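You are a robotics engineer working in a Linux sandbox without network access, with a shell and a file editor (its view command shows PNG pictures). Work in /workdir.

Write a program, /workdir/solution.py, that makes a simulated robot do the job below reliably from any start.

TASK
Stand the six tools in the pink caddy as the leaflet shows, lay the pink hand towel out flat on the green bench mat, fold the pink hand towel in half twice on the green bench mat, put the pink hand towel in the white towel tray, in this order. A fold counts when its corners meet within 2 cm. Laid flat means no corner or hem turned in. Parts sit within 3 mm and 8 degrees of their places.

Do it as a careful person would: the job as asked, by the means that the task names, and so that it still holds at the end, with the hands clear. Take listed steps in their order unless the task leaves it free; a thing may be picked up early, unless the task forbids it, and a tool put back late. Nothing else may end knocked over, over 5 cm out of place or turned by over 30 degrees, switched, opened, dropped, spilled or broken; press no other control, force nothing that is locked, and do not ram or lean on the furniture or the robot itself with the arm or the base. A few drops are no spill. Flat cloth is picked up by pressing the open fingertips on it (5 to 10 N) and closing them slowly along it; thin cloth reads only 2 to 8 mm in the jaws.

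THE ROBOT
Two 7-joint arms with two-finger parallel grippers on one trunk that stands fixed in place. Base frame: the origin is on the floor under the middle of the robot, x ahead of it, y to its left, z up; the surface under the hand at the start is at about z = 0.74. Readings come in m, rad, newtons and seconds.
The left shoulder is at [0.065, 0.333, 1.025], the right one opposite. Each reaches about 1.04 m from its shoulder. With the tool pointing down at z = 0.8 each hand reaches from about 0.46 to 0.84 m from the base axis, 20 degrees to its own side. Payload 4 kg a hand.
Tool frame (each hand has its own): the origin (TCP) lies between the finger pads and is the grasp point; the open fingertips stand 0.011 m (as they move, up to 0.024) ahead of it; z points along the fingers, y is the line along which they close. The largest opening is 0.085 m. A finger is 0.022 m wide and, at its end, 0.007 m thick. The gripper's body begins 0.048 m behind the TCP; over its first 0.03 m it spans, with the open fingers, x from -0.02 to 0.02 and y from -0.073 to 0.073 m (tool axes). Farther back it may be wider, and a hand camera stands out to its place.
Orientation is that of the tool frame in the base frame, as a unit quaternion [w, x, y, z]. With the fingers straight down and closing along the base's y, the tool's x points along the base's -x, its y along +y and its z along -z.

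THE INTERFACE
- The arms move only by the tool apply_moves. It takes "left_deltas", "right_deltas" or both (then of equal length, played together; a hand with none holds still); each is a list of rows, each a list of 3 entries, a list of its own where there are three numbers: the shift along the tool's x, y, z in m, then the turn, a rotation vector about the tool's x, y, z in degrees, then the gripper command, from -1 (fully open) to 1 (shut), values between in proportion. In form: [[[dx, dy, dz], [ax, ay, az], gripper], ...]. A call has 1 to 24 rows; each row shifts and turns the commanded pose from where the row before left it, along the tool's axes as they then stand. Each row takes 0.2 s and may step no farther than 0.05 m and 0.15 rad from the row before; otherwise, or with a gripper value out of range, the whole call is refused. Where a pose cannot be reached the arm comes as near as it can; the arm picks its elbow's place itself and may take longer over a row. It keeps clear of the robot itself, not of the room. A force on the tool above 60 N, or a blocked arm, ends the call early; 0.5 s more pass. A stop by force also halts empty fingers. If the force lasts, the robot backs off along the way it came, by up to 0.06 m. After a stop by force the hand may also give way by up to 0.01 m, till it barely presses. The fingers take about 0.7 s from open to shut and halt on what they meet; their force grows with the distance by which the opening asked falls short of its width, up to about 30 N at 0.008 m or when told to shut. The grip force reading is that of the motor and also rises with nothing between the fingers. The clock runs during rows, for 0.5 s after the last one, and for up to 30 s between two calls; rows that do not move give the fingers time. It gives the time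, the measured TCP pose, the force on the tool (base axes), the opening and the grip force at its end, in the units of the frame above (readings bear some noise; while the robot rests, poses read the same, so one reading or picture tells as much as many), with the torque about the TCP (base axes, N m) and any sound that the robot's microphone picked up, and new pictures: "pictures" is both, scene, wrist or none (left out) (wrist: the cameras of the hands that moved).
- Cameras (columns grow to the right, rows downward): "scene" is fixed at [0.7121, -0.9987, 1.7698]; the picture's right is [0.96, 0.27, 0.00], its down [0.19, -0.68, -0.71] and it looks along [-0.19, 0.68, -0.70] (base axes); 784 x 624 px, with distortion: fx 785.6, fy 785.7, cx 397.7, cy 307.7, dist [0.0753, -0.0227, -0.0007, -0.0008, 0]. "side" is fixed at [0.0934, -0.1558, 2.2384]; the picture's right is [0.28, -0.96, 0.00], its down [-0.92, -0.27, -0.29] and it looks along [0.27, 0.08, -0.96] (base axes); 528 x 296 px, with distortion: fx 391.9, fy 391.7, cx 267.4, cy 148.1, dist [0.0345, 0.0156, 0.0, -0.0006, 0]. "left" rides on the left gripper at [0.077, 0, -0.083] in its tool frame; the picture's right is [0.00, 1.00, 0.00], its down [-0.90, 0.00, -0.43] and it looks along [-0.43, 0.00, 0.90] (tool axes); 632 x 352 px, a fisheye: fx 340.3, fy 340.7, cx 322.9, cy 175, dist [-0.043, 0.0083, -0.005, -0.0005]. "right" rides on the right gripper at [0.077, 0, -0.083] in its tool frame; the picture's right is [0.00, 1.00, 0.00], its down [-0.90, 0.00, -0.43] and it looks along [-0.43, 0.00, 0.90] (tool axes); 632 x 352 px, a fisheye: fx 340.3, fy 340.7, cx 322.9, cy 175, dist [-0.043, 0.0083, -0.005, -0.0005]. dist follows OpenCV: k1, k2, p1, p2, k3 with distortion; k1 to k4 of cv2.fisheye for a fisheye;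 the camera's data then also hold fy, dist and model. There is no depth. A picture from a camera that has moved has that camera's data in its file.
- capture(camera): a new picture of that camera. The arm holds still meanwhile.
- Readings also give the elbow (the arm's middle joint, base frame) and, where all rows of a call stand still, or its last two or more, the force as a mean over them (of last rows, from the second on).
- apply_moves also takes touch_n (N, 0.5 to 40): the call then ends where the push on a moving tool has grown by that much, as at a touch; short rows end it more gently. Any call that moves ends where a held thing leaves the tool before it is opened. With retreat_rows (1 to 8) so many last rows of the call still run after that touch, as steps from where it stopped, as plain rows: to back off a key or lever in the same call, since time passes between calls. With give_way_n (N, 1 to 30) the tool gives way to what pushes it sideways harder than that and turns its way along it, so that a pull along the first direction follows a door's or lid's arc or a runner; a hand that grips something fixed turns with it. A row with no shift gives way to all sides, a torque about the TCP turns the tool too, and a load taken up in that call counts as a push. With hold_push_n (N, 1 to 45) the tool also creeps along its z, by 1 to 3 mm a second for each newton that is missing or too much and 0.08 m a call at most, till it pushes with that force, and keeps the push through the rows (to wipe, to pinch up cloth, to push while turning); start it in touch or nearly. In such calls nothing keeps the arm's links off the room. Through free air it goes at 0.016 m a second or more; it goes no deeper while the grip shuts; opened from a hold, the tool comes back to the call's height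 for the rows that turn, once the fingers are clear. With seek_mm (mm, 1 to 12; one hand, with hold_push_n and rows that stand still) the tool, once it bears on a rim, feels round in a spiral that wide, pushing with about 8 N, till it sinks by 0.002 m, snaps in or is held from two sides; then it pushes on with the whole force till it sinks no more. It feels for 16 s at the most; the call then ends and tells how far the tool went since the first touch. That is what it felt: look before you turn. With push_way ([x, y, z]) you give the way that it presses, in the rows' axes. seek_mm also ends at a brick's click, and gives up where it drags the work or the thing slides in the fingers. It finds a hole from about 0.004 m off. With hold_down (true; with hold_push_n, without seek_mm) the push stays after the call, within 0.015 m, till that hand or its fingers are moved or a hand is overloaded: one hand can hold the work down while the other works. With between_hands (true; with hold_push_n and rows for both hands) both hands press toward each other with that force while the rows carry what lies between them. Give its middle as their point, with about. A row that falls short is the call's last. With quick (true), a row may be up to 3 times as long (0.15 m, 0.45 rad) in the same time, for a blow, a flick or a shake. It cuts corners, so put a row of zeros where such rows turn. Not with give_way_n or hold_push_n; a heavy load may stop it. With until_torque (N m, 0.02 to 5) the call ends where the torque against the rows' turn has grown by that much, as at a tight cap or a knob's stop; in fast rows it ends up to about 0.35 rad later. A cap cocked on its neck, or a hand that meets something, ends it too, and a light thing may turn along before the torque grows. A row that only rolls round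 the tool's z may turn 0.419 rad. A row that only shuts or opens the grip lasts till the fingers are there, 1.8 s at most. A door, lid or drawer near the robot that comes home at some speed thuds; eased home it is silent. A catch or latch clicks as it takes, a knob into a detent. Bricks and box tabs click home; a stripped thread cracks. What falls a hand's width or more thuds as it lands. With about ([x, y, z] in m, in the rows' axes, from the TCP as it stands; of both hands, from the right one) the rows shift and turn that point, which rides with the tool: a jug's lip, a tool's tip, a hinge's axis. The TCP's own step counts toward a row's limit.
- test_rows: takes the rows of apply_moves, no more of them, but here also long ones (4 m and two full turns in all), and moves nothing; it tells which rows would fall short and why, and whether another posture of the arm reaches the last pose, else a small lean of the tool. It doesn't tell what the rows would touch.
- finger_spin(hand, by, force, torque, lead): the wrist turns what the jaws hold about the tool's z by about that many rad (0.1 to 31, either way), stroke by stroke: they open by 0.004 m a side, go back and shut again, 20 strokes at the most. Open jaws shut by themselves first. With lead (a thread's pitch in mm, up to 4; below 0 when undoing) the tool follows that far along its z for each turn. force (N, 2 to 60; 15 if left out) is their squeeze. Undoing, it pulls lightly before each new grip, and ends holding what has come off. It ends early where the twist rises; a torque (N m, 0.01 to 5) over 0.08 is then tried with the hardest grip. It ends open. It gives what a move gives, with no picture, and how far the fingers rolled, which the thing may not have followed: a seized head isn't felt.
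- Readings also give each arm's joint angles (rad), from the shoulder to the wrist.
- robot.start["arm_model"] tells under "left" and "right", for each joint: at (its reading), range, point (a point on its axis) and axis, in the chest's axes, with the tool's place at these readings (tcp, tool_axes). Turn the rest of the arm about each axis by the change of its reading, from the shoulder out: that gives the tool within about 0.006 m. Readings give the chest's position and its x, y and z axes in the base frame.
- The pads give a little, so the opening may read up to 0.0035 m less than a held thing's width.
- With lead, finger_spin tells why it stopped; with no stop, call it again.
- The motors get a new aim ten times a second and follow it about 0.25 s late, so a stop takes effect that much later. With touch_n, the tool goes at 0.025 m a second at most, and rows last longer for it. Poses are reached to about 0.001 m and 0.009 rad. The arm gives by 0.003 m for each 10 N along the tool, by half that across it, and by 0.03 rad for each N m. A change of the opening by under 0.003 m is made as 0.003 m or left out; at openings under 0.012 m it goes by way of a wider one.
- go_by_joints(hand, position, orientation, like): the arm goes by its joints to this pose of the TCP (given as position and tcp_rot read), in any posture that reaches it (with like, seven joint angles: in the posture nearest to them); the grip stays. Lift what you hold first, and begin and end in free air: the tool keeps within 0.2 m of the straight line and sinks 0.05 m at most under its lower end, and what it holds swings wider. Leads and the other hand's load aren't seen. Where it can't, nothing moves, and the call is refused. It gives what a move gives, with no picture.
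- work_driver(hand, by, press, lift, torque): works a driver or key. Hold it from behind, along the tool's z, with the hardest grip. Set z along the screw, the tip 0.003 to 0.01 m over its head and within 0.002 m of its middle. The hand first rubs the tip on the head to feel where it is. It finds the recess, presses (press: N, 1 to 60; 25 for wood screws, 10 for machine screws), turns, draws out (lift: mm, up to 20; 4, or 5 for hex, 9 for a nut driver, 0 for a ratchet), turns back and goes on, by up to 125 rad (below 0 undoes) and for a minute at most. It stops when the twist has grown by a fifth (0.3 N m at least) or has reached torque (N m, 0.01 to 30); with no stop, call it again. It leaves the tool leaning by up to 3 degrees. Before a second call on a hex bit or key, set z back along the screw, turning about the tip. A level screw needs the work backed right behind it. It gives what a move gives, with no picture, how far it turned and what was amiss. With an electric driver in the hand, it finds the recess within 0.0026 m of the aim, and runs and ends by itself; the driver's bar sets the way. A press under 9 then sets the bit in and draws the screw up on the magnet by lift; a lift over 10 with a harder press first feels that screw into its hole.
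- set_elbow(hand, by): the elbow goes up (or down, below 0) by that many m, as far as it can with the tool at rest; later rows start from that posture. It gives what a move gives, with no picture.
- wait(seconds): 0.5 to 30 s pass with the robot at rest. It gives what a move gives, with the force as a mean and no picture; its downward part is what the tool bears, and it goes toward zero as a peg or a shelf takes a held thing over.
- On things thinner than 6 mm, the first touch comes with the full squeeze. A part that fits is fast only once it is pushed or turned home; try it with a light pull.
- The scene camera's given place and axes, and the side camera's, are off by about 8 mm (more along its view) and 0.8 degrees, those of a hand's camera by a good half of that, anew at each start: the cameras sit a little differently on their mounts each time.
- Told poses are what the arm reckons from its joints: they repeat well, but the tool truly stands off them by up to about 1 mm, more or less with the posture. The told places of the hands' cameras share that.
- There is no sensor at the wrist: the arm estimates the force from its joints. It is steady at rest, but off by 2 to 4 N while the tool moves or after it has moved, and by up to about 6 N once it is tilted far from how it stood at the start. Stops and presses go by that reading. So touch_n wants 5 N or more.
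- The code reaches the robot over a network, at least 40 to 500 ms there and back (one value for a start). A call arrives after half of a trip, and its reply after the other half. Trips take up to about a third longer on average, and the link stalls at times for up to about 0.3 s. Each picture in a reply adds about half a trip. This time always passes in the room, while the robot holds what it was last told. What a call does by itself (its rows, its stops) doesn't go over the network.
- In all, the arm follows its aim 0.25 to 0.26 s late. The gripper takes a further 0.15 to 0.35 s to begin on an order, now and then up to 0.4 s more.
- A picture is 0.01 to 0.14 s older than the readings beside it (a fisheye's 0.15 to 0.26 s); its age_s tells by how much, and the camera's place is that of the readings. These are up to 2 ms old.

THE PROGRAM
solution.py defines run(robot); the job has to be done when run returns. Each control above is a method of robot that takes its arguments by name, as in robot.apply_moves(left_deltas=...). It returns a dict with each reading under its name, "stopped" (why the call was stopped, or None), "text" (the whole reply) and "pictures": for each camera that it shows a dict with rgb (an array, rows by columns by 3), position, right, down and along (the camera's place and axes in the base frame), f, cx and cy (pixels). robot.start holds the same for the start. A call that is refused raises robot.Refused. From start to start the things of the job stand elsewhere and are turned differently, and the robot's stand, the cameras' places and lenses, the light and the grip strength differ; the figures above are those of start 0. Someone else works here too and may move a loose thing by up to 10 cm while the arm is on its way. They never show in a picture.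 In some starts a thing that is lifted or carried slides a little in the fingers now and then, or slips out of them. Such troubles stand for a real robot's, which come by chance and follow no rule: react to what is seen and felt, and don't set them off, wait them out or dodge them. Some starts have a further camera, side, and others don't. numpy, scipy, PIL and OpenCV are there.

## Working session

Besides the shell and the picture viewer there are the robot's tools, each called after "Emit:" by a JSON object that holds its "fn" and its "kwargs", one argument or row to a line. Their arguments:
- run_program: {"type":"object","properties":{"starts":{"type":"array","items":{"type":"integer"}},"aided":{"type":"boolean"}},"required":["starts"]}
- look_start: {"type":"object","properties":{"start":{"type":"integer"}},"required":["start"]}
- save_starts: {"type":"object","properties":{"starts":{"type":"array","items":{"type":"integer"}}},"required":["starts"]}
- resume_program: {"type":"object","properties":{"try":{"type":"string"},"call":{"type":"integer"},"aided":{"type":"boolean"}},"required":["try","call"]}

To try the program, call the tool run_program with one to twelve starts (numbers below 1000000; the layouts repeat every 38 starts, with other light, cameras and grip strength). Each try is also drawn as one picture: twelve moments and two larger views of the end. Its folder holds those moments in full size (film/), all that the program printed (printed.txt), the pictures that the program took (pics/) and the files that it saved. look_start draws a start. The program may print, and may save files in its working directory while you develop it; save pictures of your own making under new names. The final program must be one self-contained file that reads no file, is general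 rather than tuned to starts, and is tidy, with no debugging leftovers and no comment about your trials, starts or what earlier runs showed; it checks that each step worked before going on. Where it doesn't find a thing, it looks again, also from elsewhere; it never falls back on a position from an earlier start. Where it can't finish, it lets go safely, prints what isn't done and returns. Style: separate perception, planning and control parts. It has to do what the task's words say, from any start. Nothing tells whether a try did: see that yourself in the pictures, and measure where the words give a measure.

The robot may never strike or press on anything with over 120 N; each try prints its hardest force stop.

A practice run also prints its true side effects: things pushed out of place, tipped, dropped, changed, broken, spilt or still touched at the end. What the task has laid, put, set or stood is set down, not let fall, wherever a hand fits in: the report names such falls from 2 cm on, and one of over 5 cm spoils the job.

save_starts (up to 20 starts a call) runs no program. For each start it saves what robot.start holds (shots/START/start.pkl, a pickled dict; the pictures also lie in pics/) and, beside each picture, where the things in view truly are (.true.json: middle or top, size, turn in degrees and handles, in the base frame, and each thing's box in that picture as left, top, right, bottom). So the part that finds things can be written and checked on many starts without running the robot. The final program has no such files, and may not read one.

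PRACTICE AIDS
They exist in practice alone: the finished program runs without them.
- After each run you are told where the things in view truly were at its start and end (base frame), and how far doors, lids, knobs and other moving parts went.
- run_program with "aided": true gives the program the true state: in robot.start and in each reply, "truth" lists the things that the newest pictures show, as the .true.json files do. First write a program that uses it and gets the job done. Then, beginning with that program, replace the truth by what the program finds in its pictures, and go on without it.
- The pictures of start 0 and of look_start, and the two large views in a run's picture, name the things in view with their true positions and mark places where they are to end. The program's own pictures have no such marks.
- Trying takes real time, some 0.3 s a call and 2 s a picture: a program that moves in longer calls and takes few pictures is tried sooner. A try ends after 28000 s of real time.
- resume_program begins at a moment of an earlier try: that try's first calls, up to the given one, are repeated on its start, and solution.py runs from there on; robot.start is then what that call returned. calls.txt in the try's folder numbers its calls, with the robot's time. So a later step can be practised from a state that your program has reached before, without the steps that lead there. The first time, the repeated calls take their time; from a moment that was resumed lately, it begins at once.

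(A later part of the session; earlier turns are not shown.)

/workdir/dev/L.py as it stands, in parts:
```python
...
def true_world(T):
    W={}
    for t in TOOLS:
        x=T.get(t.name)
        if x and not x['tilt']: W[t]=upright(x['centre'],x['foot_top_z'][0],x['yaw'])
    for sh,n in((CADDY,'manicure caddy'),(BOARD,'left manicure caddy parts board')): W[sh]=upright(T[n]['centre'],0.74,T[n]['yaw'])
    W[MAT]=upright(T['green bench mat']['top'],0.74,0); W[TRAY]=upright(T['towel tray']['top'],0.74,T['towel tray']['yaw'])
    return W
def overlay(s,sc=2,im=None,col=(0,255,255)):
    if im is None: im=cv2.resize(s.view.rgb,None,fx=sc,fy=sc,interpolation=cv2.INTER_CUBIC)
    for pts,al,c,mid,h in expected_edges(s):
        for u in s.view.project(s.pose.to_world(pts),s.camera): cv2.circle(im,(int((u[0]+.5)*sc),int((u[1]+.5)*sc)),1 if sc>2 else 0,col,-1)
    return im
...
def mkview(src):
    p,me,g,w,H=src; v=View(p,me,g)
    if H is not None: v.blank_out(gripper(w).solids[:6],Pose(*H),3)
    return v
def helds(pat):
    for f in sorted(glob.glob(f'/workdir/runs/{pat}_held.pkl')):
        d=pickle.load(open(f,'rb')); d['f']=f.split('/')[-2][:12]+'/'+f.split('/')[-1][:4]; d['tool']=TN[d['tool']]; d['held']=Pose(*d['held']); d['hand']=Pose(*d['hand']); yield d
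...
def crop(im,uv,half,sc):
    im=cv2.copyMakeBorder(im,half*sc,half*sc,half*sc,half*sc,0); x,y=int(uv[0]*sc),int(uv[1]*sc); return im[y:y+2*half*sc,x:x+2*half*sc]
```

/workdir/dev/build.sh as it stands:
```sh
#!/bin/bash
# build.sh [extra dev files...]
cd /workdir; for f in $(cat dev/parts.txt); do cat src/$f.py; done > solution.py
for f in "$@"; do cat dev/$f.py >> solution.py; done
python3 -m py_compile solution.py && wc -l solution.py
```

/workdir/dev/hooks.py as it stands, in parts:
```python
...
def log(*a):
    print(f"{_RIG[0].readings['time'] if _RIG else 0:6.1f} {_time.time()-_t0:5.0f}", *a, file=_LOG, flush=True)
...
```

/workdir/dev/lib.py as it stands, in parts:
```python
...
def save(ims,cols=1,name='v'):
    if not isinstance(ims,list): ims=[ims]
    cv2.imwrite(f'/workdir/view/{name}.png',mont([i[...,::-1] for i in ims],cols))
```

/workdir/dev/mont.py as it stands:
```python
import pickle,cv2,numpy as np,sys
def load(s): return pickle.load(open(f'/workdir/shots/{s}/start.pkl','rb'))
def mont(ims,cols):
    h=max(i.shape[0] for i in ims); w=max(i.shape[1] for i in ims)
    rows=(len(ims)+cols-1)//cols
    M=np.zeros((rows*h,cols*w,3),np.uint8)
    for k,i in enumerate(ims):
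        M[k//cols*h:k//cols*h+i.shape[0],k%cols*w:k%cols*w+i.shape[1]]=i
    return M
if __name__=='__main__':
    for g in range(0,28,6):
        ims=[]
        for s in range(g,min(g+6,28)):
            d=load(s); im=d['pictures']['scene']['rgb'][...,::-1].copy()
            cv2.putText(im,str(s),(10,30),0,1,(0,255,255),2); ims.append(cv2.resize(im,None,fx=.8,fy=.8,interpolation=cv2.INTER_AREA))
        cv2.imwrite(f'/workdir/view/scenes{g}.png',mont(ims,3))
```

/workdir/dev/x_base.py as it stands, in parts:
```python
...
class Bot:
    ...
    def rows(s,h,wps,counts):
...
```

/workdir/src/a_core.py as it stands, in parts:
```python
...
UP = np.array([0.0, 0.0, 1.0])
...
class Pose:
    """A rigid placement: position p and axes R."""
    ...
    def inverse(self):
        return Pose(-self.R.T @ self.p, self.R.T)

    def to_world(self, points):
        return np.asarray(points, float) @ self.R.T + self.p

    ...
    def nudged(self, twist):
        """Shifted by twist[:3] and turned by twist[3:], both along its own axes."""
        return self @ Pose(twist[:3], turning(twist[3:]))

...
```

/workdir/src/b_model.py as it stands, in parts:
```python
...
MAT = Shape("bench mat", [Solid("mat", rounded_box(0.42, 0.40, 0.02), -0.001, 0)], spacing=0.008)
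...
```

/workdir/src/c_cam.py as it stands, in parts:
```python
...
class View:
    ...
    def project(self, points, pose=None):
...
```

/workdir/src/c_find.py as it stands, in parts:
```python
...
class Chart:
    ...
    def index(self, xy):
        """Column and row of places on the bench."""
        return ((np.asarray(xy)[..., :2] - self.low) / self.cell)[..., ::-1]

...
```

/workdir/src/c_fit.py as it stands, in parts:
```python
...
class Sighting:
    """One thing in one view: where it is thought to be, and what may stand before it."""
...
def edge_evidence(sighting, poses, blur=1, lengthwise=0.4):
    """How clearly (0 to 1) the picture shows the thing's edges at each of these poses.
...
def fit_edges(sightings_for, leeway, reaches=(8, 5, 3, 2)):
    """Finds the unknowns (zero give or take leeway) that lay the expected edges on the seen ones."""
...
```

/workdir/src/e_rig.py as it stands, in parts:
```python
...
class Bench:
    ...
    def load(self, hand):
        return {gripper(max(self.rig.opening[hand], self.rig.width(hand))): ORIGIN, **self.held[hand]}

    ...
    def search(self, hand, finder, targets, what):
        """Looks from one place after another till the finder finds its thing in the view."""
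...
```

```bash
cd /workdir && cat > dev/t38.py <<'EOF'
exec(open('/workdir/dev/L.py').read())
import collections
R=collections.defaultdict(list); seen=set()
for d in helds(sys.argv[1]+'/d*'):
    t=d['tool']; key=(d['f'].split('/')[0],t.name)
    if key in seen: continue
    seen.add(key); x=d['truth'].get(t.name)
    if not x: continue
    e=np.array(x['centre'])-(d['hand']@d['held']).to_world(UP*t.height/2)
    # tool frame = board frame (up to symmetry), hand frame
    R[t.name].append((d['f'],(d['hand']@d['held']).R.T@e*1e3,d['hand'].R.T@e*1e3,e*1e3,d['held'].p*1e3,d['held'].R[:,2]))
for n,L in R.items():
    print(n,len(L))
    for k,nm in ((1,'tool'),(2,'hand'),(3,'world')):
        A=np.array([l[k] for l in L]); print('   ',nm,'mean',A.mean(0).round(1),'sd',A.std(0).round(1))
    if len(sys.argv)>2 and sys.argv[2] in n:
        for l in L: print('      ',l[0],l[1].round(1),l[2].round(1),l[4].round(1),l[5].round(2))
EOF
timeout 200 python3 dev/t38.py '06[89]_*' pen; grep -n "PEN\b\|pen" src/b_model.py | head; sed -n '/^def socket/,/^$/p' src/b_model.py
```

```text
almond oil bottle 24
    tool mean [ 0.1 -0.2 -0.2] sd [0.6 0.6 0.7]
    hand mean [ 0.2 -0.1  0.2] sd [0.7 0.4 0.7]
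    world mean [ 0.  -0.  -0.2] sd [0.6 0.6 0.7]
shine block 23
    tool mean [0.1 0.  0.1] sd [0.9 0.6 0.5]
    hand mean [ 0.2  0.1 -0.1] sd [1.  0.5 0.5]
    world mean [-0.2 -0.4  0.1] sd [0.7 0.8 0.5]
dusting brush 23
    tool mean [-0.2  0.1  0.2] sd [0.9 0.9 1. ]
    hand mean [-0.3  0.  -0.2] sd [1.  0.7 1. ]
    world mean [-0.3 -0.2  0.2] sd [1.  0.8 1. ]
glass nail file 22
    tool mean [ 0.6 -0.   0.4] sd [1.2 0.6 0.7]
    hand mean [-0.6 -0.1 -0.4] sd [1.2 0.5 0.7]
    world mean [ 0.2 -0.4  0.4] sd [0.8 1.1 0.7]
balm stick 22
    tool mean [0.2 0.  0.4] sd [0.9 0.4 0.4]
    hand mean [-0.3 -0.  -0.4] sd [0.8 0.4 0.4]
    world mean [-0.  -0.4  0.4] sd [0.5 0.8 0.4]
corrector pen 22
    tool mean [-0.3  1.6  0.2] sd [1.1 1.1 0.4]
    hand mean [ 0.4 -0.6 -0.2] sd [1.6 1.4 0.4]
    world mean [1.4 0.3 0.2] sd [1.2 1.4 0.4]
       068_start118/d133 [-0.9 -0.1  0.5] [ 0.6  0.7 -0.5] [-0.2  2.3 86.1] [ 0.  0. -1.]
       068_start119/d141 [-0.8  2.9  0.3] [ 2.9  0.8 -0.3] [-0.1  2.3 86.1] [ 0.  0. -1.]
       068_start121/d223 [-0.7  2.   0.2] [-0.7 -2.  -0.2] [ 0.4  2.3 86.1] [ 0.  0. -1.]
       068_start126/d135 [0.1 3.5 0.5] [ 0.1 -3.5 -0.5] [-0.4  2.3 86.2] [ 0.  0. -1.]
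       068_start127/d154 [-0.1 -0.7  0.6] [ 0.6 -0.2 -0.6] [-0.4  2.3 85.8] [ 0.  0. -1.]
       068_start129/d146 [2.  2.7 0.3] [ 2.  -2.7 -0.3] [-0.2  2.3 86.3] [ 0.  0. -1.]
       068_start137/d144 [-1.  -0.1  0.2] [ 0.5  0.8 -0.2] [-0.4  2.3 86. ] [ 0.  0. -1.]
       068_start138/d127 [1.4 2.6 0.2] [ 3.  -0.1 -0.2] [-0.2 -2.3 85.6] [ 0.  0. -1.]
       068_start140/d176 [1.1 2.5 0.5] [ 2.7 -0.3 -0.5] [-0.1 -2.3 85.8] [ 0.  0. -1.]
       068_start141/d130 [-0.7  3.3  0.5] [ 3.2  1.1 -0.5] [-0.2  2.3 86. ] [ 0.  0. -1.]
       069_start152/d116 [-1.2  1.4 -0.3] [-1.2 -1.4  0.3] [-0.   2.3 85.6] [ 0.  0. -1.]
       069_start153/d120 [-1.8  2.1  0.5] [-1.8 -2.1 -0.5] [ 0.1  2.3 86.1] [ 0.  0. -1.]
       069_start154/d118 [-0.1  0.8  0.3] [-0.6  0.5 -0.3] [-0.1  2.3 86.1] [ 0.  0. -1.]
       069_start158/d130 [ 0.1  1.  -0.5] [-0.9  0.4  0.5] [-0.4  2.3 85.5] [ 0.  0. -1.]
       069_start160/d119 [0.5 1.2 0.6] [ 0.8  1.  -0.6] [-0.   2.3 85.9] [ 0.  0. -1.]
       069_start161/d122 [-0.3  2.2 -1.1] [-0.3 -2.2  1.1] [ 0.4  2.3 86. ] [ 0.  0. -1.]
       069_start162/d132 [-0.9  1.6  0.3] [-0.9 -1.6 -0.3] [-0.1  2.3 85.9] [ 0.  0. -1.]
       069_start163/d128 [-0.5  1.5  0.5] [ 1.6  0.3 -0.5] [-0.2  2.3 85.9] [ 0.  0. -1.]
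       069_start166/d120 [-3.2  2.2  0.4] [-3.2 -2.2 -0.4] [-0.   2.3 85.8] [ 0.  0. -1.]
       069_start168/d118 [-0.4  2.4  0.1] [-0.4 -2.4 -0.1] [-0.   2.3 85.4] [ 0.  0. -1.]
       069_start169/d118 [-0.3 -0.3  0.2] [ 0.4  0.2 -0.2] [-0.5  2.3 85.8] [ 0.  0. -1.]
       069_start170/d143 [ 0.9  0.9 -0.1] [0.3 1.3 0.2] [-11.8   2.3  85.8] [ 0.14  0.   -0.99]
204:    Tool("corrector pen", [Solid("orange", PEN_SECTION, 0, 0.08), Solid("white", PEN_SECTION, 0.08, 0.112)],
240:def fingertip_reach(opening):
242:    return 0.024 - 0.013 * (opening / FULL_OPENING) ** 2.4
245:def gripper(opening):
246:    return gripper_opened_by(round(max(opening, 0.0) * 1000))
250:def gripper_opened_by(millimetres):
def socket(tool, holder, holder_pose):
    """Where the tool stands in the caddy or in the board."""
    return holder_pose @ Pose([tool.in_caddy, 0, CADDY_FLOOR] if holder is CADDY else [tool.in_board, 0, BOARD_FLOOR])
```

```bash
cd /workdir && sed -n 95,264p src/b_model.py
```

```text
    def creases(self, eye, spacing):
        """Points and directions along the edges between two sides that are both turned to the eye."""
        facing = self.normals @ unit((eye - self.centre) * [1, 1, 0]) > 0.35
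        edges = facing[self.faces].all(axis=1)
        return points_along(self.starts[edges], self.ends[edges], spacing)

    def hides(self, eye, points, swell=0.0):
        """Which of the points have the piece between them and the eye."""
        start = self.normals @ eye - self.offsets - swell
        rate = (points - eye) @ self.normals.T
        with np.errstate(divide="ignore", invalid="ignore"):
            t = -start / rate
        enter = np.where(rate < 0, t, -np.inf).max(axis=-1)
        leave = np.where(rate >= 0, t, np.inf).min(axis=-1)
        return (enter < leave) & (enter < 1) & (leave > 0)

    def gaps(self, points):
        """How far each point is outside the piece, at the least; below 0 inside."""
        return (points @ self.normals.T - self.offsets).max(axis=-1)


def block(x, y, z, lean=(0.0, 0.0)):
    """A box between the given pairs of bounds."""
    return Solid(None, box(np.ptp(x), np.ptp(y)) + [np.mean(x), np.mean(y)], min(z), max(z), lean=lean)


@dataclass(eq=False)
class Shape:
    """A thing in its own frame: the origin under its middle, z up."""
    name: str
    solids: list
    holes: list = field(default_factory=list)
    spacing: float = 0.002

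    @property
    def height(self):
        return max(solid.z1 for solid in self.solids)

    @property
    def footprint(self):
        return self.solids[0].section

    def wireframe(self):
        """Points on all edges, one for each small cell of space that they pass."""
        points = np.vstack([np.r_[solid.corners, points_along(solid.starts, solid.ends, 0.008)[0]]
                            for solid in self.solids])
        return points[np.unique(np.round(points / 0.005), axis=0, return_index=True)[1]]

    def extent(self):
        return np.linalg.norm(self.wireframe, axis=1).max()

    def gaps(self, points):
        return np.min([solid.gaps(points) for solid in self.solids], axis=0)

    def hides(self, eye, points, swell=0.0):
        return np.any([solid.hides(eye, points, swell) for solid in self.solids], axis=0)


@dataclass(eq=False)
class Tool(Shape):
    """A tool, with its sockets and how it is gripped.

    It looks the same again after a turn by its symmetry. Flats are the turns of the hand against
    it at which the pads meet faces; at the turn lying_flat they close level when it lies on its
    side. The fingertips come down to grip_height above its foot, or when it lies to lying_height,
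    and a grip makes it narrower by the share that give tells. Creased is a piece whose sides show
    different shades; they tell how the tool is turned where the grip does not.
    """
    hole: np.ndarray = None
    in_caddy: float = 0.0
    in_board: float = 0.0
    symmetry: int = 360
    flats: tuple = (0,)
    lying_flat: int = 0
    grip_height: float = 0.0
    lying_height: float = None
    give: float = 0.0
    creased: Solid = None


ROUND = 30
PEN_SECTION = triangle(0.0055, 0.0101)
BRUSH_HANDLE = Solid("black", hexagon(0.018), 0, 0.058)

# In the order of the leaflet's steps.
TOOLS = [
    Tool("almond oil bottle",
         [Solid("amber", circle(0.026), 0, 0.042), Solid("amber", circle(0.026), 0.042, 0.047, 0.7),
          Solid("amber", circle(0.016), 0.047, 0.08)],
         hole=circle(0.0272), in_caddy=-0.095, in_board=0.0205, symmetry=ROUND, flats=tuple(range(0, 180, ROUND)),
         grip_height=0.051),
    Tool("shine block", [Solid("purple", box(0.024, 0.024), 0, 0.09)],
         hole=box(0.0252, 0.0252), in_caddy=-0.055, in_board=0.1015, symmetry=90, flats=(0, 90),
         grip_height=0.054, give=0.18),
    Tool("dusting brush",
         [BRUSH_HANDLE, Solid("amber", circle(0.017), 0.058, 0.068),
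          Solid("bristle", circle(0.016), 0.068, 0.087, 1.75), Solid("bristle", circle(0.028), 0.087, 0.098, 0.7)],
         hole=hexagon(0.0192), in_caddy=0.0175, in_board=-0.103, symmetry=60, flats=tuple(range(0, 180, 30)),
         lying_flat=30, grip_height=0.07, lying_height=0.031, creased=BRUSH_HANDLE),
    Tool("glass nail file",
         [Solid("teal", box(0.016, 0.004), 0, 0.048), Solid("glass", box(0.016, 0.004), 0.048, 0.124)],
         hole=box(0.0172, 0.0052), in_caddy=-0.0175, in_board=0.0615, symmetry=180, lying_flat=90, grip_height=0.07),
    Tool("balm stick",
         [Solid("green", ellipse(0.013, 0.008), 0, 0.046), Solid("white", ellipse(0.013, 0.008), 0.046, 0.074)],
         hole=ellipse(0.0136, 0.0086), in_caddy=0.095, in_board=-0.0605, symmetry=180, lying_flat=90,
         grip_height=0.043),
    Tool("corrector pen", [Solid("orange", PEN_SECTION, 0, 0.08), Solid("white", PEN_SECTION, 0.08, 0.112)],
         hole=triangle(0.0061, 0.0107), in_caddy=0.055, in_board=-0.02, symmetry=120, flats=(0, 60, 120),
         lying_flat=90, grip_height=0.062),
]
CADDY = Shape("caddy", [Solid("caddy", rounded_box(0.24, 0.07, 0.011), 0, 0.04)],
              [at_height(tool.hole + [tool.in_caddy, 0], 0.039) for tool in TOOLS], 0.005)
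BOARD = Shape("parts board", [Solid("wood", rounded_box(0.246, 0.08, 0.008), 0, 0.024)],
              [at_height(tool.hole + [tool.in_board, 0], 0.0235) for tool in TOOLS], 0.005)
MAT = Shape("bench mat", [Solid("mat", rounded_box(0.42, 0.40, 0.02), -0.001, 0)], spacing=0.008)
TRAY = Shape("towel tray", [Solid("white", rounded_box(0.215, 0.265, 0.02), -0.002, -0.001)]
             + [block((side * 0.0975, side * 0.1075), (-0.128, 0.128), (0, 0.03)) for side in (-1, 1)]
             + [block((-0.103, 0.103), (side * 0.1225, side * 0.1325), (0, 0.03)) for side in (-1, 1)])

# The fixed furniture, and the space in which the leaflet may stand, in the mat's frame.
BENCH_FRONT = -0.238
FURNITURE = Shape("furniture", [block((-1.0, 1.0), (0.62, 0.7), (-0.7, 1.5)),
                                block((0.245, 0.6), (-0.7, 0.7), (0.62, 1.5))])
LEAFLET_SPACE = Shape("leaflet", [block((0.175, 0.4), (-0.28, 0.36), (0, 0.27), lean=(0.1, 0))])
ROBOT_STAND = Shape("stand", [block((-0.3, 0.14), (-0.6, 0.6), (0.5, 0.875))])


def socket(tool, holder, holder_pose):
    """Where the tool stands in the caddy or in the board."""
    return holder_pose @ Pose([tool.in_caddy, 0, CADDY_FLOOR] if holder is CADDY else [tool.in_board, 0, BOARD_FLOOR])


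def stands_in(tool, pose, holder, things):
    return holder in things and np.linalg.norm(pose.p - socket(tool, holder, things[holder]).p) < 0.005


def lying(tool, foot_xy, bearing):
    """The tool on its side on the bench, its top toward the bearing."""
    R = rot("z", bearing) @ rot("y", 90) @ rot("z", -tool.lying_flat)
    return Pose(at_height(foot_xy, BENCH_Z - (tool.solids[0].corners @ R[2]).min()), R)


def fingertip_reach(opening):
    """How far the fingertips stand ahead of the TCP."""
    return 0.024 - 0.013 * (opening / FULL_OPENING) ** 2.4


def gripper(opening):
    return gripper_opened_by(round(max(opening, 0.0) * 1000))


@functools.cache
def gripper_opened_by(millimetres):
    """Fingers, their links, body, wrist and camera, in the tool frame."""
    half, tip = millimetres / 2000, fingertip_reach(millimetres / 1000)
    solids = []
    for side in (-1, 1):
        solids += [block((-0.011, 0.011), (side * half, side * (half + 0.008)), (tip - 0.018, tip)),
                   block((-0.011, 0.011), (side * half, side * (half + 0.015)), (tip - 0.04, tip - 0.018)),
                   block((-0.02, 0.02), (side * (half + 0.004), side * (half + 0.03)), (-0.048, tip - 0.04))]
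    span = min(0.073, half + 0.052)
    return Shape("gripper", solids + [
        block((-0.02, 0.02), (-span, span), (-0.11, -0.048)),
        Solid(None, ellipse(0.046, 0.046, 8), -0.24, -0.078),
        block((-0.055, 0), (-0.017, 0.017), (-0.125, -0.082)),
        block((0.04, 0.102), (-0.015, 0.015), (-0.125, -0.075)),
        block((0.03, 0.082), (-0.047, 0.047), (-0.175, -0.13))])
```

```bash
cd /workdir && python3 - <<'EOF'
import glob,re,numpy as np
n=0
for f in sorted(glob.glob('runs/0[0-9][0-9]_*/log.txt')):
    prev=[]
    for l in open(f):
        if 'INHAND' in l:
            m=re.search(r'INHAND (.*?) true-nominal \[(.*?)\] true-fit (None|\[.*?\]).*tilt (\S+) yaw (\S+)',l)
            if not m: continue
            n+=1
            e=np.array(m[2].split(),float); 
            try: tilt=float(m[4])
            except: tilt=0
            if abs(e[2])>4 or tilt>3.5 or np.hypot(*e[:2])>4.5:
                pushed=any('seek_mm' in p for p in prev[-8:])
                print(f[5:17],l.split()[0],m[1],e,m[3],'tilt',tilt,'yaw',m[5],'PUSHED' if pushed else '')
        prev.append(l)
print(n)
EOF
grep -l "slipped out" runs/*/log.txt | tail -20
```

```text
009_start18/ 238.2 shine block [ 0.1 -0.5 -4.7] [ 0.1 -0.6 -0.7] tilt 0.0 yaw 0.1 
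068_start117 91.6 almond oil bottle [-0.4 -0.3  0.2] [ 4.  -0.4 -5.3] tilt 11.0 yaw -4.8 
068_start117 114.2 almond oil bottle [-0.1  0.2 -0.1] [ 4.3  0.2 -2.7] tilt 11.0 yaw -4.5 PUSHED
068_start117 117.2 almond oil bottle [ 0.4  0.4 -0.5] [ 4.8  0.4 -3.1] tilt 11.0 yaw -4.5 PUSHED
068_start117 139.9 almond oil bottle [0.6 0.7 0.7] [ 5.   0.6 -2.8] tilt 11.0 yaw -4.4 PUSHED
068_start117 142.6 almond oil bottle [ 0.   0.3 -0.3] [ 4.4  0.3 -3.8] tilt 11.0 yaw -4.4 PUSHED
068_start121 247.6 dusting brush [-0.   2.1 -0.7] [2.3 1.5 0.2] tilt 4.0 yaw -7.6 PUSHED
068_start121 251.1 dusting brush [-0.6  1.9 -1.3] [-0.6  1.9 -1.3] tilt 4.0 yaw -8.3 PUSHED
068_start121 290.8 dusting brush [-0.7  3.1 -1.1] [3.  2.2 1.7] tilt 5.0 yaw -7.6 PUSHED
068_start121 294.4 dusting brush [-0.4  2.5 -1.7] [-24.2   8.2  23.1] tilt 4.0 yaw -7.7 PUSHED
068_start129 215.7 dusting brush [-2.9 -0.8  0.9] [ 0.7 -0.3 -2.3] tilt 5.0 yaw 29.7 PUSHED
068_start136 196.2 dusting brush [-8.2  2.9  9.4] [-0.1  5.6 -0.1] tilt 13.0 yaw 22.5 PUSHED
068_start136 202.0 dusting brush [-11.4   2.5   7.3] [-39.6  -7.2  25.4] tilt 12.0 yaw 23.0 
069_start158 248.2 balm stick [-0.8 -0.1 -0.3] [-0.7 -2.  -1.5] tilt 8.0 yaw -0.4 PUSHED
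069_start162 313.6 corrector pen [3.2 2.4 0.5] [2.9 2.4 0.5] tilt 6.0 yaw -0.0 
069_start162 361.9 corrector pen [4.  9.2 2.1] [4.1 6.  2.5] tilt 22.0 yaw 0.5 PUSHED
379
```

```bash
cd /workdir && dev/build.sh && cat dev/lib.py | head -30; cat > dev/t39.py <<'EOF'
exec(open('/workdir/dev/L.py').read())
def fh(tool, held, hand, view, others, pushed, acr=0.0003):
    pads = Pose([0, 0, 0.008])
    def placed(slide, tip, turn, roll, across=0.0, sideways=0.0):
        in_pads = pads.nudged([across, sideways, 0, roll, tip, 0]) @ pads.inverse()
        return in_pads @ held.nudged([0, 0, -slide, 0, 0, turn])
    def sighting(x):
        pose = placed(*x[:6])
        return Sighting(view, tool, hand @ Pose(pose.p, np.diag([1, 1 - x[6], 1]) @ pose.R), others, by_colour=False)
    slides = np.outer(np.arange(-7 if pushed else 1, 15), [0.002, 0])
    tips = np.outer(np.radians(np.arange(-20, 21)), [0, 1])
    kinds = [np.zeros((1, 2)), slides, tips]
    turns, rolls = (np.radians(np.arange(-24, 30, 12)), (-0.06, 0, 0.06)) if tool.creased else ([0], [0])
    leeway = [0.002, 0.015, *((0.1, 0.02) if tool.creased else (0.003, 0.005)), acr, 0.0004, tool.give / 8 + 1e-4]
    out=[]
    for slips in kinds:
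      found = []
      for turn, roll in itertools.product(turns, rolls):
        start = np.array([0, 0, turn, roll, 0, 0, tool.give])
        poses = [hand @ placed(*slip, turn, roll) for slip in slips]
        start[:2] = slips[edge_evidence(sighting(start), poses, blur=2, lengthwise=0.1).argmax()]
        x = start + fit_edges(lambda x: [sighting(start + x)], leeway, (5, 3, 2)).values
        found.append((edge_evidence(sighting(x), [sighting(x).pose])[0], x, placed(*x[:6])))
      out.append(max(found,key=lambda f:f[0]))
    return out
acr=float(sys.argv[2]); rows=[]
for d in helds(sys.argv[1]+'/d*'):
    t=d['tool']; x=d['truth'].get(t.name)
    if not x: continue
    n=int(d['f'][-3:]); L=open('/workdir/runs/'+d['f'].split('/')[0]+'/log.txt').read().split('\n')
    calls={int(l.split('#')[1].split()[0]):l for l in L if '  #' in l}
    seek=any('seek_mm' in calls.get(k,'') for k in range(n-2,n)); pushed=any('seek_mm' in calls.get(k,'') for k in range(n-9,n))
    v=mkview(d['view']); W={s:P for s,P in true_world(d['truth']).items() if s is not t and s is not MAT}
    o=fh(t,d['held'],d['hand'],v,W,pushed,acr)
    e=d['hand'].R.T@(np.array(x['centre'])-(d['hand']@d['held']).to_world(UP*t.height/2))*1e3
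    tl=np.degrees(np.arccos(min(1,(d['hand']@d['held']).R[2,2])))
    rows.append((d['f'],t.name,seek,pushed,[(c,xx) for c,xx,_ in o],e,x['tilt'],tl))
pickle.dump(rows,open(f'/tmp/t39_{sys.argv[1][:3]}_{sys.argv[2]}.pkl','wb'))
EOF
(timeout 550 python3 dev/t39.py '069_*' 0.0003 &  timeout 550 python3 dev/t39.py '069_*' 0.001; wait); ls /tmp/t39*
```

```text
2726 solution.py
import json,glob,pickle,sys,os,time
sys.path.insert(0,'/workdir/dev')
for _f in open('/workdir/dev/parts.txt').read().split(): exec(compile(open(f'/workdir/src/{_f}.py').read(),_f,'exec'))
from mont import mont,load
from tab import truth
np.set_printoptions(precision=4,suppress=True,linewidth=200)
def rundir(run): return glob.glob(f'/workdir/runs/{run}')[0]
def readpic(f):
    d=json.load(open(f[:-4]+'.json')); d['rgb']=cv2.imread(f)[...,::-1].copy(); d['file']=f; return d
def pic(run,name): return readpic(f'{rundir(run)}/pics/{name}.png')
def pics(run,cam): return [readpic(f) for f in sorted(glob.glob(f'{rundir(run)}/pics/*_{cam}.png'))]
def ortho(v,o,ax,ay,w,h,res):
    g=np.array(o)+np.arange(w)[None,:,None]*res*np.array(ax)+np.arange(h)[:,None,None]*res*np.array(ay)
    uv=v.project(g).astype(np.float32); return cv2.remap(v.rgb,uv[...,0],uv[...,1],cv2.INTER_LINEAR)
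def save(ims,cols=1,name='v'):
    if not isinstance(ims,list): ims=[ims]
    cv2.imwrite(f'/workdir/view/{name}.png',mont([i[...,::-1] for i in ims],cols))
/tmp/t39_069_0.0003.pkl
/tmp/t39_069_0.001.pkl
```

```bash
cd /workdir && cat > dev/t40.py <<'EOF'
import pickle,sys,numpy as np
np.set_printoptions(precision=1,suppress=True,linewidth=200)
R=pickle.load(open(sys.argv[1],'rb'))
print(len(R),'null clarity pct (not seek)',np.percentile([r[4][0][0] for r in R if not r[2]],[0,2,10,50]).round(2)*100)
for f,n,seek,pushed,o,e,tilt,tl in R:
    c0=o[0][0]; gs=o[1][0]-c0; gt=o[2][0]-c0
    if seek or gs>0.025 or gt>0.025 or c0<0.72:
        print(f,n[:8].ljust(8),'SEEK' if seek else 'push' if pushed else '    ','null %.2f (sl %.0f acr %.1f)'%(c0,o[0][1][0]*1e3,o[0][1][4]*1e3),'slide %+.2f @%.0f'%(gs,o[1][1][0]*1e3),'tip %+.2f @%.0f'%(gt,np.degrees(o[2][1][1])),'err',e,'tilt',tilt,'est %.0f'%tl)
EOF
python3 dev/t40.py /tmp/t39_069_0.0003.pkl; python3 dev/t40.py /tmp/t39_069_0.001.pkl
```

```text
163 null clarity pct (not seek) [64. 75. 86. 92.]
069_start152/d121 correcto SEEK null 0.91 (sl 0 acr 0.0) slide +0.00 @0 tip -0.01 @-1 err [-1.6 -2.4  2.4] tilt 1 est 0
069_start153/d030 almond o      null 0.90 (sl 1 acr 0.2) slide +0.05 @1 tip -0.02 @1 err [-1.1  1.4  2.7] tilt 1 est 0
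069_start153/d105 balm sti SEEK null 0.86 (sl 0 acr 0.0) slide -0.19 @23 tip +0.01 @-6 err [-0.8 -0.1 -0.1] tilt 1 est 1
069_start154/d064 dusting       null 0.87 (sl -1 acr 0.1) slide +0.04 @3 tip +0.00 @2 err [ 1.6 -0.6 -1.4] tilt 1 est 0
069_start154/d066 dusting       null 0.87 (sl -0 acr 0.2) slide +0.01 @8 tip +0.03 @-1 err [ 0.9 -0.1 -3.9] tilt 0 est 0
069_start158/d064 dusting       null 0.87 (sl -0 acr 0.2) slide +0.03 @2 tip -0.00 @-0 err [ 0.6  0.5 -0.2] tilt 0 est 0
069_start158/d066 dusting       null 0.87 (sl -1 acr 0.1) slide +0.00 @8 tip +0.03 @3 err [ 0.3  0.6 -0.8] tilt 0 est 0
069_start158/d087 glass na SEEK null 0.88 (sl 0 acr 0.0) slide +0.01 @-2 tip +0.01 @3 err [ 0.2  0.6 -1.2] tilt 3 est 2
069_start158/d104 balm sti      null 0.90 (sl -1 acr -0.0) slide -0.05 @1 tip +0.04 @5 err [-1.  -0.8  1.4] tilt 1 est 0
069_start158/d107 balm sti SEEK null 0.75 (sl -0 acr -0.0) slide +0.03 @26 tip +0.09 @-7 err [-1.3 -0.4  1.5] tilt 1 est 1
069_start158/d110 balm sti push null 0.74 (sl -1 acr -0.0) slide +0.14 @26 tip +0.10 @5 err [-0.1 -0.8  0.3] tilt 8 est 0
069_start158/d112 balm sti push null 0.89 (sl 0 acr 0.0) slide +0.00 @0 tip +0.03 @1 err [-0.6 -1.   1.3] tilt 2 est 0
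069_start158/d115 balm sti SEEK null 0.82 (sl -0 acr -0.0) slide -0.06 @24 tip -0.00 @-3 err [-0.2 -0.9  1.7] tilt 2 est 1
069_start160/d064 dusting       null 0.84 (sl -1 acr 0.1) slide +0.06 @3 tip -0.01 @1 err [ 1.8  1.  -0.7] tilt 1 est 0
069_start161/d033 almond o SEEK null 0.86 (sl 0 acr -0.1) slide +0.00 @0 tip +0.00 @-1 err [ 0.1  0.4 -0.9] tilt 0 est 1
069_start161/d107 balm sti SEEK null 0.70 (sl -0 acr -0.0) slide +0.10 @22 tip +0.02 @-13 err [-1.3  0.  -0.5] tilt 2 est 2
069_start161/d127 correcto SEEK null 0.87 (sl 1 acr 0.0) slide +0.00 @1 tip -0.00 @-2 err [ 0.3 -1.8  1.8] tilt 1 est 0
069_start162/d132 correcto      null 0.69 (sl 0 acr -0.0) slide +0.02 @13 tip +0.09 @6 err [-0.9 -1.6 -0.3] tilt 1 est 0
069_start162/d134 correcto      null 0.75 (sl 0 acr -0.0) slide -0.01 @9 tip +0.08 @3 err [-3.2 -2.5 -0.1] tilt 6 est 0
069_start162/d141 correcto push null 0.85 (sl -1 acr -0.0) slide -0.04 @-4 tip +0.06 @5 err [-2.2 -2.5  0.3] tilt 3 est 0
069_start162/d144 correcto SEEK null 0.70 (sl -0 acr -0.0) slide +0.18 @-3 tip +0.18 @20 err [-3.2 -2.3  0.4] tilt 2 est 1
069_start162/d148 correcto push null 0.64 (sl -0 acr 0.0) slide +0.00 @-0 tip +0.12 @-9 err [-9.7 -1.6  3. ] tilt 22 est 0
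069_start163/d076 dusting       null 0.86 (sl 1 acr 0.1) slide +0.00 @11 tip +0.04 @5 err [ 1.  -0.8 -0.4] tilt 0 est 0
069_start166/d087 glass na SEEK null 0.84 (sl 0 acr 0.0) slide +0.00 @0 tip +0.03 @-1 err [ 1.4 -1.2 -1. ] tilt 2 est 1
069_start166/d125 correcto SEEK null 0.80 (sl -0 acr 0.0) slide +0.00 @-0 tip +0.06 @-4 err [-3.1 -1.9  2.9] tilt 1 est 0
069_start168/d118 correcto      null 0.77 (sl 1 acr -0.0) slide -0.00 @2 tip +0.04 @-2 err [-0.4 -2.4 -0.1] tilt 1 est 0
069_start168/d123 correcto SEEK null 0.60 (sl -0 acr 0.0) slide +0.26 @-3 tip +0.13 @11 err [-0.4 -2.2  0.3] tilt 1 est 0
069_start170/d107 glass na SEEK null 0.87 (sl 0 acr 0.0) slide +0.00 @0 tip +0.01 @-2 err [-0.3  0.6  0.4] tilt 0 est 0
069_start170/d125 balm sti      null 0.86 (sl 1 acr -0.0) slide -0.00 @1 tip +0.05 @2 err [-0.2 -0.5 -2.1] tilt 1 est 0
069_start170/d128 balm sti SEEK null 0.84 (sl 0 acr -0.0) slide -0.14 @29 tip -0.01 @18 err [ 0.9 -0.4 -3.1] tilt 1 est 1
163 null clarity pct (not seek) [65. 75. 87. 93.]
069_start152/d116 correcto      null 0.86 (sl -1 acr 0.0) slide -0.15 @14 tip +0.03 @2 err [-1.2 -1.4  0.3] tilt 0 est 0
069_start152/d121 correcto SEEK null 0.91 (sl 0 acr 0.2) slide +0.00 @0 tip -0.00 @-1 err [-1.6 -2.4  2.4] tilt 1 est 0
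069_start153/d105 balm sti SEEK null 0.87 (sl 1 acr -0.1) slide -0.21 @23 tip +0.02 @-6 err [-0.8 -0.1 -0.1] tilt 1 est 1
069_start154/d064 dusting       null 0.90 (sl -2 acr 1.6) slide +0.04 @1 tip -0.02 @1 err [ 1.6 -0.6 -1.4] tilt 1 est 0
069_start154/d066 dusting       null 0.88 (sl -1 acr 1.4) slide +0.00 @7 tip +0.03 @-2 err [ 0.9 -0.1 -3.9] tilt 0 est 0
069_start158/d087 glass na SEEK null 0.88 (sl 0 acr 0.1) slide +0.01 @-2 tip -0.01 @3 err [ 0.2  0.6 -1.2] tilt 3 est 2
069_start158/d104 balm sti      null 0.90 (sl -0 acr 0.0) slide -0.03 @1 tip +0.03 @5 err [-1.  -0.8  1.4] tilt 1 est 0
069_start158/d107 balm sti SEEK null 0.75 (sl 0 acr -0.1) slide +0.03 @26 tip +0.08 @-7 err [-1.3 -0.4  1.5] tilt 1 est 1
069_start158/d110 balm sti push null 0.75 (sl -1 acr -0.4) slide +0.13 @26 tip +0.07 @5 err [-0.1 -0.8  0.3] tilt 8 est 0
069_start158/d115 balm sti SEEK null 0.81 (sl 0 acr -0.7) slide -0.05 @24 tip +0.03 @-3 err [-0.2 -0.9  1.7] tilt 2 est 1
069_start160/d064 dusting       null 0.84 (sl -2 acr 0.8) slide +0.05 @1 tip -0.00 @1 err [ 1.8  1.  -0.7] tilt 1 est 0
069_start161/d033 almond o SEEK null 0.86 (sl 0 acr -0.5) slide +0.00 @0 tip +0.00 @-0 err [ 0.1  0.4 -0.9] tilt 0 est 1
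069_start161/d107 balm sti SEEK null 0.81 (sl -1 acr -0.4) slide -0.02 @21 tip -0.12 @-13 err [-1.3  0.  -0.5] tilt 2 est 2
069_start161/d124 correcto      null 0.91 (sl -0 acr 0.1) slide -0.12 @6 tip +0.03 @3 err [ 0.4 -1.1  0.3] tilt 1 est 0
069_start161/d127 correcto SEEK null 0.87 (sl 1 acr -0.1) slide +0.00 @1 tip -0.01 @-2 err [ 0.3 -1.8  1.8] tilt 1 est 0
069_start162/d132 correcto      null 0.69 (sl 0 acr 0.0) slide +0.02 @12 tip +0.08 @6 err [-0.9 -1.6 -0.3] tilt 1 est 0
069_start162/d134 correcto      null 0.75 (sl 0 acr -0.3) slide -0.00 @9 tip +0.05 @2 err [-3.2 -2.5 -0.1] tilt 6 est 0
069_start162/d141 correcto push null 0.85 (sl -1 acr -0.2) slide -0.03 @-4 tip +0.09 @5 err [-2.2 -2.5  0.3] tilt 3 est 0
069_start162/d144 correcto SEEK null 0.72 (sl -0 acr -0.2) slide +0.11 @-2 tip +0.17 @20 err [-3.2 -2.3  0.4] tilt 2 est 1
069_start162/d148 correcto push null 0.65 (sl -0 acr 0.2) slide +0.00 @-0 tip +0.07 @-9 err [-9.7 -1.6  3. ] tilt 22 est 0
069_start163/d076 dusting       null 0.87 (sl -1 acr 1.1) slide -0.01 @10 tip +0.03 @5 err [ 1.  -0.8 -0.4] tilt 0 est 0
069_start166/d087 glass na SEEK null 0.84 (sl 0 acr 0.1) slide +0.00 @0 tip +0.03 @-1 err [ 1.4 -1.2 -1. ] tilt 2 est 1
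069_start166/d125 correcto SEEK null 0.80 (sl -0 acr 0.0) slide +0.00 @-0 tip +0.05 @-4 err [-3.1 -1.9  2.9] tilt 1 est 0
069_start168/d066 dusting       null 0.91 (sl 1 acr 0.3) slide +0.03 @1 tip +0.01 @2 err [0.3 0.4 2.6] tilt 1 est 0
069_start168/d118 correcto      null 0.76 (sl 1 acr -0.3) slide +0.00 @2 tip +0.06 @-2 err [-0.4 -2.4 -0.1] tilt 1 est 0
069_start168/d123 correcto SEEK null 0.59 (sl -0 acr 0.2) slide +0.27 @-3 tip +0.14 @11 err [-0.4 -2.2  0.3] tilt 1 est 0
069_start170/d107 glass na SEEK null 0.87 (sl 0 acr 0.0) slide +0.00 @0 tip +0.00 @-2 err [-0.3  0.6  0.4] tilt 0 est 0
069_start170/d125 balm sti      null 0.86 (sl 1 acr -0.2) slide -0.00 @2 tip +0.05 @3 err [-0.2 -0.5 -2.1] tilt 1 est 0
069_start170/d128 balm sti SEEK null 0.84 (sl 0 acr -0.1) slide -0.14 @29 tip -0.01 @18 err [ 0.9 -0.4 -3.1] tilt 1 est 1
```

```bash
cd /workdir && cat > dev/t41.py <<'EOF'
exec(open('/workdir/dev/L.py').read())
ims=[]
for pat in sys.argv[1:]:
  for d in helds(pat):
    t=d['tool']; v=mkview(d['view']); W={s:P for s,P in true_world(d['truth']).items() if s is not t and s is not MAT}
    P=d['hand']@d['held']; s=Sighting(v,t,P,W,by_colour=False); uv=v.project(P.to_world(UP*t.height*0.33))
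    ims+=[crop(cv2.resize(v.rgb,None,fx=4,fy=4,interpolation=cv2.INTER_CUBIC),uv,48,4),crop(overlay(s,4),uv,48,4)]
save(ims,4)
EOF
timeout 100 python3 dev/t41.py 069_start168/d118 069_start168/d123 069_start162/d132 069_start162/d144 069_start154/d118 069_start163/d128
```

```text
(no output)
```

View /workdir/view/v.png

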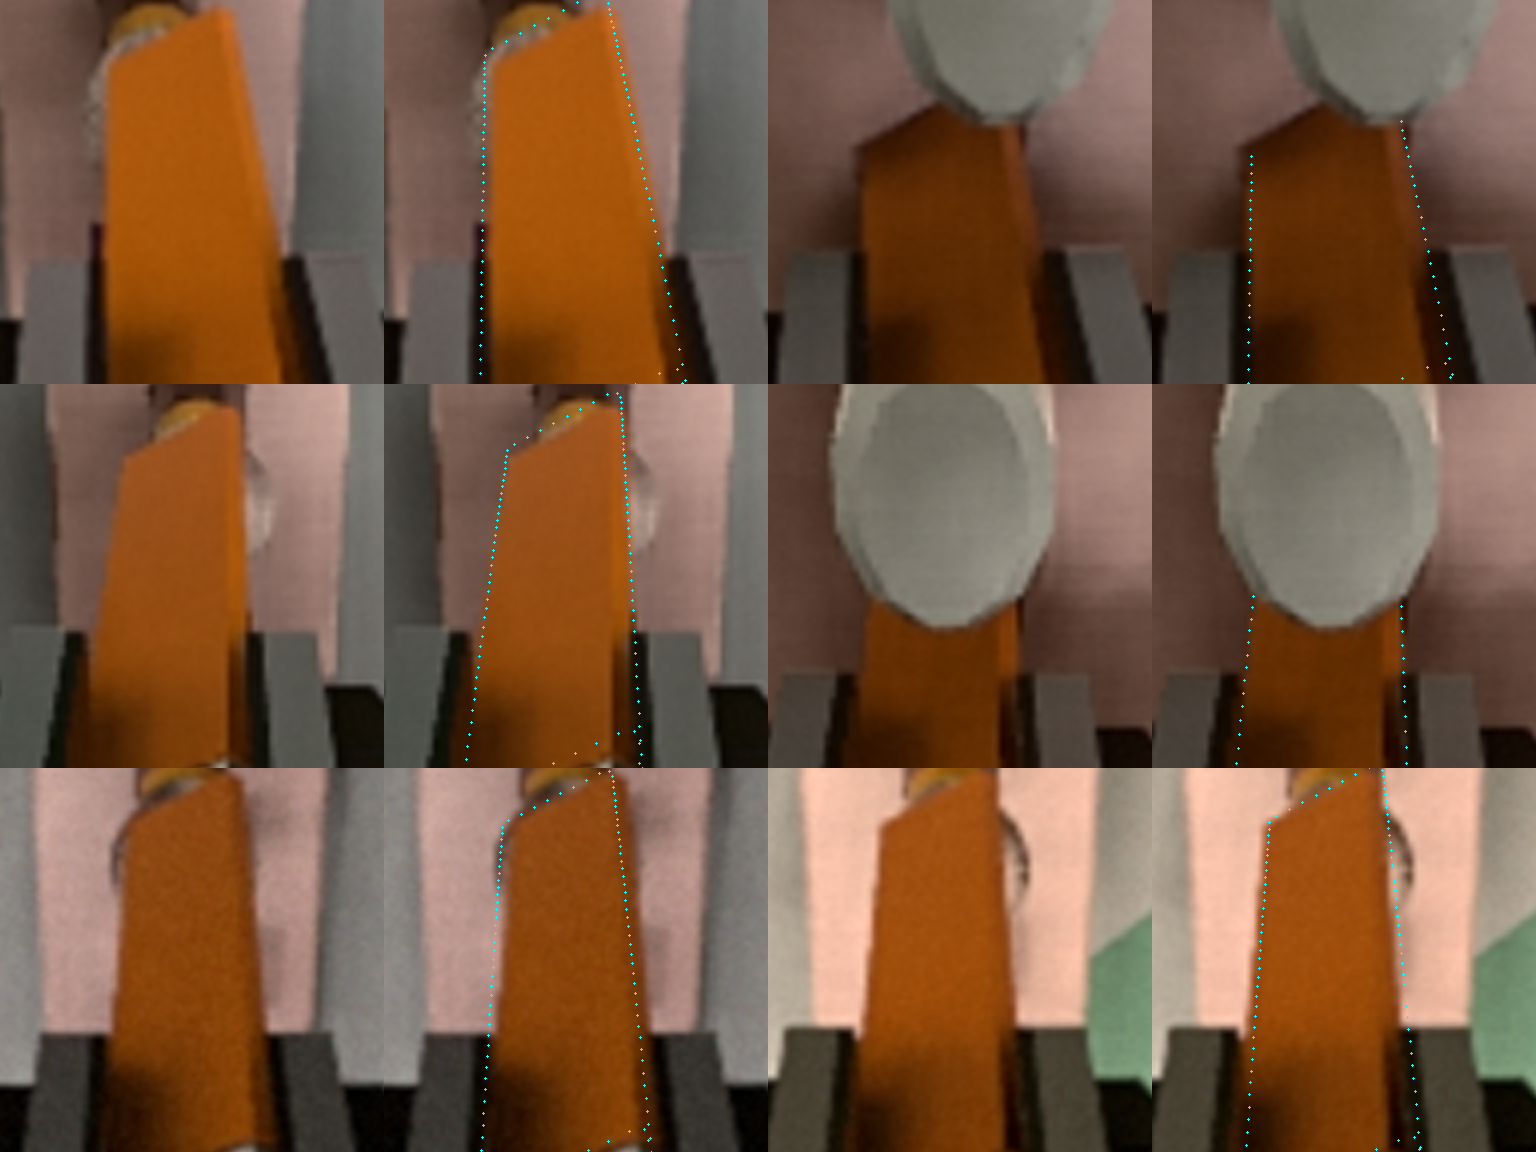

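```bash
cd /workdir && cat > dev/t42.py <<'EOF'
exec(open('/workdir/dev/L.py').read())
seen=set(); A=[]
for d in helds('06[89]_*/d*'):
    t=d['tool']; key=(d['f'].split('/')[0],t.name)
    if key in seen or 'pen' not in t.name: continue
    seen.add(key); x=d['truth'].get(t.name)
    P=d['hand']@d['held']; c=P.to_world(t.solids[0].corners); off=(c.min(0)+c.max(0))/2-P.p; off[2]=0
    e=np.array(x['centre'])-off-P.to_world(UP*t.height/2)
    L=open('/workdir/runs/'+d['f'].split('/')[0]+'/log.txt').read(); i=L.index('INHAND corrector'); sk='seek_mm' in L[i:i+2500]
    print(d['f'],'tool',(P.R.T@e*1e3).round(1),'hand',(d['hand'].R.T@e*1e3).round(1),'turn %.0f'%np.degrees(np.arctan2(d['held'].R[1,0],d['held'].R[0,0])),'SEEK' if sk else '',x['size'])
    A.append(P.R.T@e*1e3)
print(np.mean(A,0),np.std(A,0))
EOF
timeout 100 python3 dev/t42.py; sed -n '/^def triangle/,/^$/p' src/b_model.py
```

```text
068_start118/d133 tool [-2.8  0.2  0.5] hand [ 1.2  2.6 -0.5] turn -120  [0.018, 0.016, 0.112]
068_start119/d141 tool [-1.6  4.5  0.3] hand [ 4.7  0.9 -0.3] turn 120 SEEK [0.018, 0.016, 0.112]
068_start121/d223 tool [0.6 1.1 0.2] hand [ 0.6 -1.1 -0.2] turn -0  [0.018, 0.016, 0.112]
068_start126/d135 tool [-1.7  4.6  0.5] hand [-1.7 -4.6 -0.5] turn -0  [0.018, 0.016, 0.112]
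068_start127/d154 tool [ 1.7 -0.7  0.6] hand [-0.3 -1.8 -0.6] turn -120  [0.018, 0.016, 0.112]
068_start129/d146 tool [1.2 1.  0.3] hand [ 1.2 -1.  -0.3] turn -0  [0.018, 0.016, 0.112]
068_start137/d144 tool [1.  0.7 0.2] hand [-1.1 -0.5 -0.2] turn -120  [0.018, 0.016, 0.112]
068_start138/d127 tool [-0.6  3.8  0.2] hand [ 3.  -2.4 -0.2] turn 60 SEEK [0.018, 0.016, 0.112]
068_start140/d176 tool [-0.7  2.1  0.5] hand [ 1.5 -1.7 -0.5] turn 60 SEEK [0.018, 0.016, 0.112]
068_start141/d130 tool [-1.1  5.   0.5] hand [ 4.9  1.6 -0.5] turn 120  [0.018, 0.016, 0.112]
069_start152/d116 tool [ 0.4  1.3 -0.3] hand [ 0.4 -1.3  0.3] turn -0 SEEK [0.018, 0.016, 0.112]
069_start153/d120 tool [-3.7  2.9  0.5] hand [-3.7 -2.9 -0.5] turn -0  [0.018, 0.016, 0.112]
069_start154/d118 tool [-1.7  2.2  0.3] hand [-1.   2.6 -0.3] turn -120  [0.018, 0.016, 0.112]
069_start158/d130 tool [-1.3  2.3 -0.5] hand [-1.3  2.2  0.5] turn -120  [0.018, 0.016, 0.112]
069_start160/d119 tool [1.7 2.8 0.6] hand [ 1.6  2.8 -0.6] turn 120  [0.018, 0.016, 0.112]
069_start161/d122 tool [-0.7  3.9 -1.1] hand [-0.7 -3.9  1.1] turn -0 SEEK [0.018, 0.016, 0.112]
069_start162/d132 tool [0.4 0.8 0.3] hand [ 0.4 -0.8 -0.3] turn -0 SEEK [0.018, 0.016, 0.112]
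069_start163/d128 tool [-2.2  1.   0.5] hand [ 2.  -1.4 -0.5] turn 120  [0.018, 0.016, 0.112]
069_start166/d120 tool [-1.3  3.3  0.4] hand [-1.3 -3.3 -0.4] turn -0 SEEK [0.018, 0.016, 0.112]
069_start168/d118 tool [0.2 0.4 0.1] hand [ 0.2 -0.4 -0.1] turn -0 SEEK [0.018, 0.016, 0.112]
069_start169/d118 tool [1.6 0.7 0.2] hand [-1.4 -1.1 -0.2] turn -120  [0.018, 0.016, 0.112]
069_start170/d143 tool [ 1.7 -0.9 -0.1] hand [-1.6  1.  -0.1] turn 120  [0.018, 0.016, 0.112]
[-0.4036  1.9576  0.2128] [1.5303 1.6666 0.3954]
def triangle(to_side, to_tip):
    """An even triangle with cut tips; one tip points along +y."""
    half = (2 * to_side - to_tip) / math.sqrt(3)
    return np.array([to_tip * direction(t) + side * half * direction(t + 90)
                     for t in (90, 210, 330) for side in (-1, 1)])
```

```bash
cd /workdir && (timeout 500 python3 dev/t39.py '068_start1[23][1679]' 0.001 & timeout 500 python3 dev/t39.py '068_start117' 0.0011; wait); python3 dev/t40.py /tmp/t39_068_0.001.pkl;  python3 dev/t40.py /tmp/t39_068_0.0011.pkl
```

```text
76 null clarity pct (not seek) [46. 61. 84. 92.]
068_start121/d095 dusting  push null 0.87 (sl 1 acr -0.2) slide +0.03 @2 tip -0.00 @-2 err [-1.1 -1.7  1.3] tilt 4 est 4
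068_start121/d109 dusting  push null 0.81 (sl 1 acr 0.2) slide +0.02 @4 tip +0.05 @-3 err [-1.4 -2.8  1.1] tilt 5 est 0
068_start121/d160 glass na      null 0.92 (sl -0 acr -0.5) slide +0.02 @6 tip +0.03 @1 err [-0.7 -0.  -0.2] tilt 0 est 0
068_start127/d091 dusting       null 0.90 (sl -1 acr 0.3) slide +0.03 @1 tip +0.01 @4 err [-2.4  0.1 -0.3] tilt 0 est 0
068_start127/d117 glass na      null 0.90 (sl -1 acr -0.8) slide -0.05 @2 tip +0.05 @-3 err [-2.9 -0.8 -0.5] tilt 0 est 0
068_start129/d030 almond o      null 0.80 (sl 1 acr 0.7) slide +0.07 @3 tip -0.02 @3 err [0.8 0.  2.9] tilt 0 est 0
068_start129/d081 dusting  push null 0.76 (sl 2 acr -1.5) slide +0.00 @0 tip +0.14 @-6 err [-3.   0.4 -0.9] tilt 5 est 0
068_start129/d084 dusting  push null 0.86 (sl 2 acr -2.3) slide +0.05 @-2 tip +0.03 @-6 err [-3.2 -0.5 -0.6] tilt 2 est 7
068_start136/d081 dusting  push null 0.46 (sl -1 acr -0.1) slide +0.08 @-11 tip +0.31 @-21 err [-6.8 -5.4 -9.4] tilt 13 est 0
068_start136/d084 dusting  push null 0.46 (sl 1 acr 0.5) slide +0.12 @-11 tip +0.23 @-18 err [ -6.9  -6.1 -10.3] tilt 12 est 20
068_start137/d084 dusting       null 0.82 (sl -1 acr 1.5) slide +0.02 @9 tip +0.05 @4 err [ 1.4  0.4 -0. ] tilt 0 est 0
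6 null clarity pct (not seek) [91. 91. 91. 93.]
```

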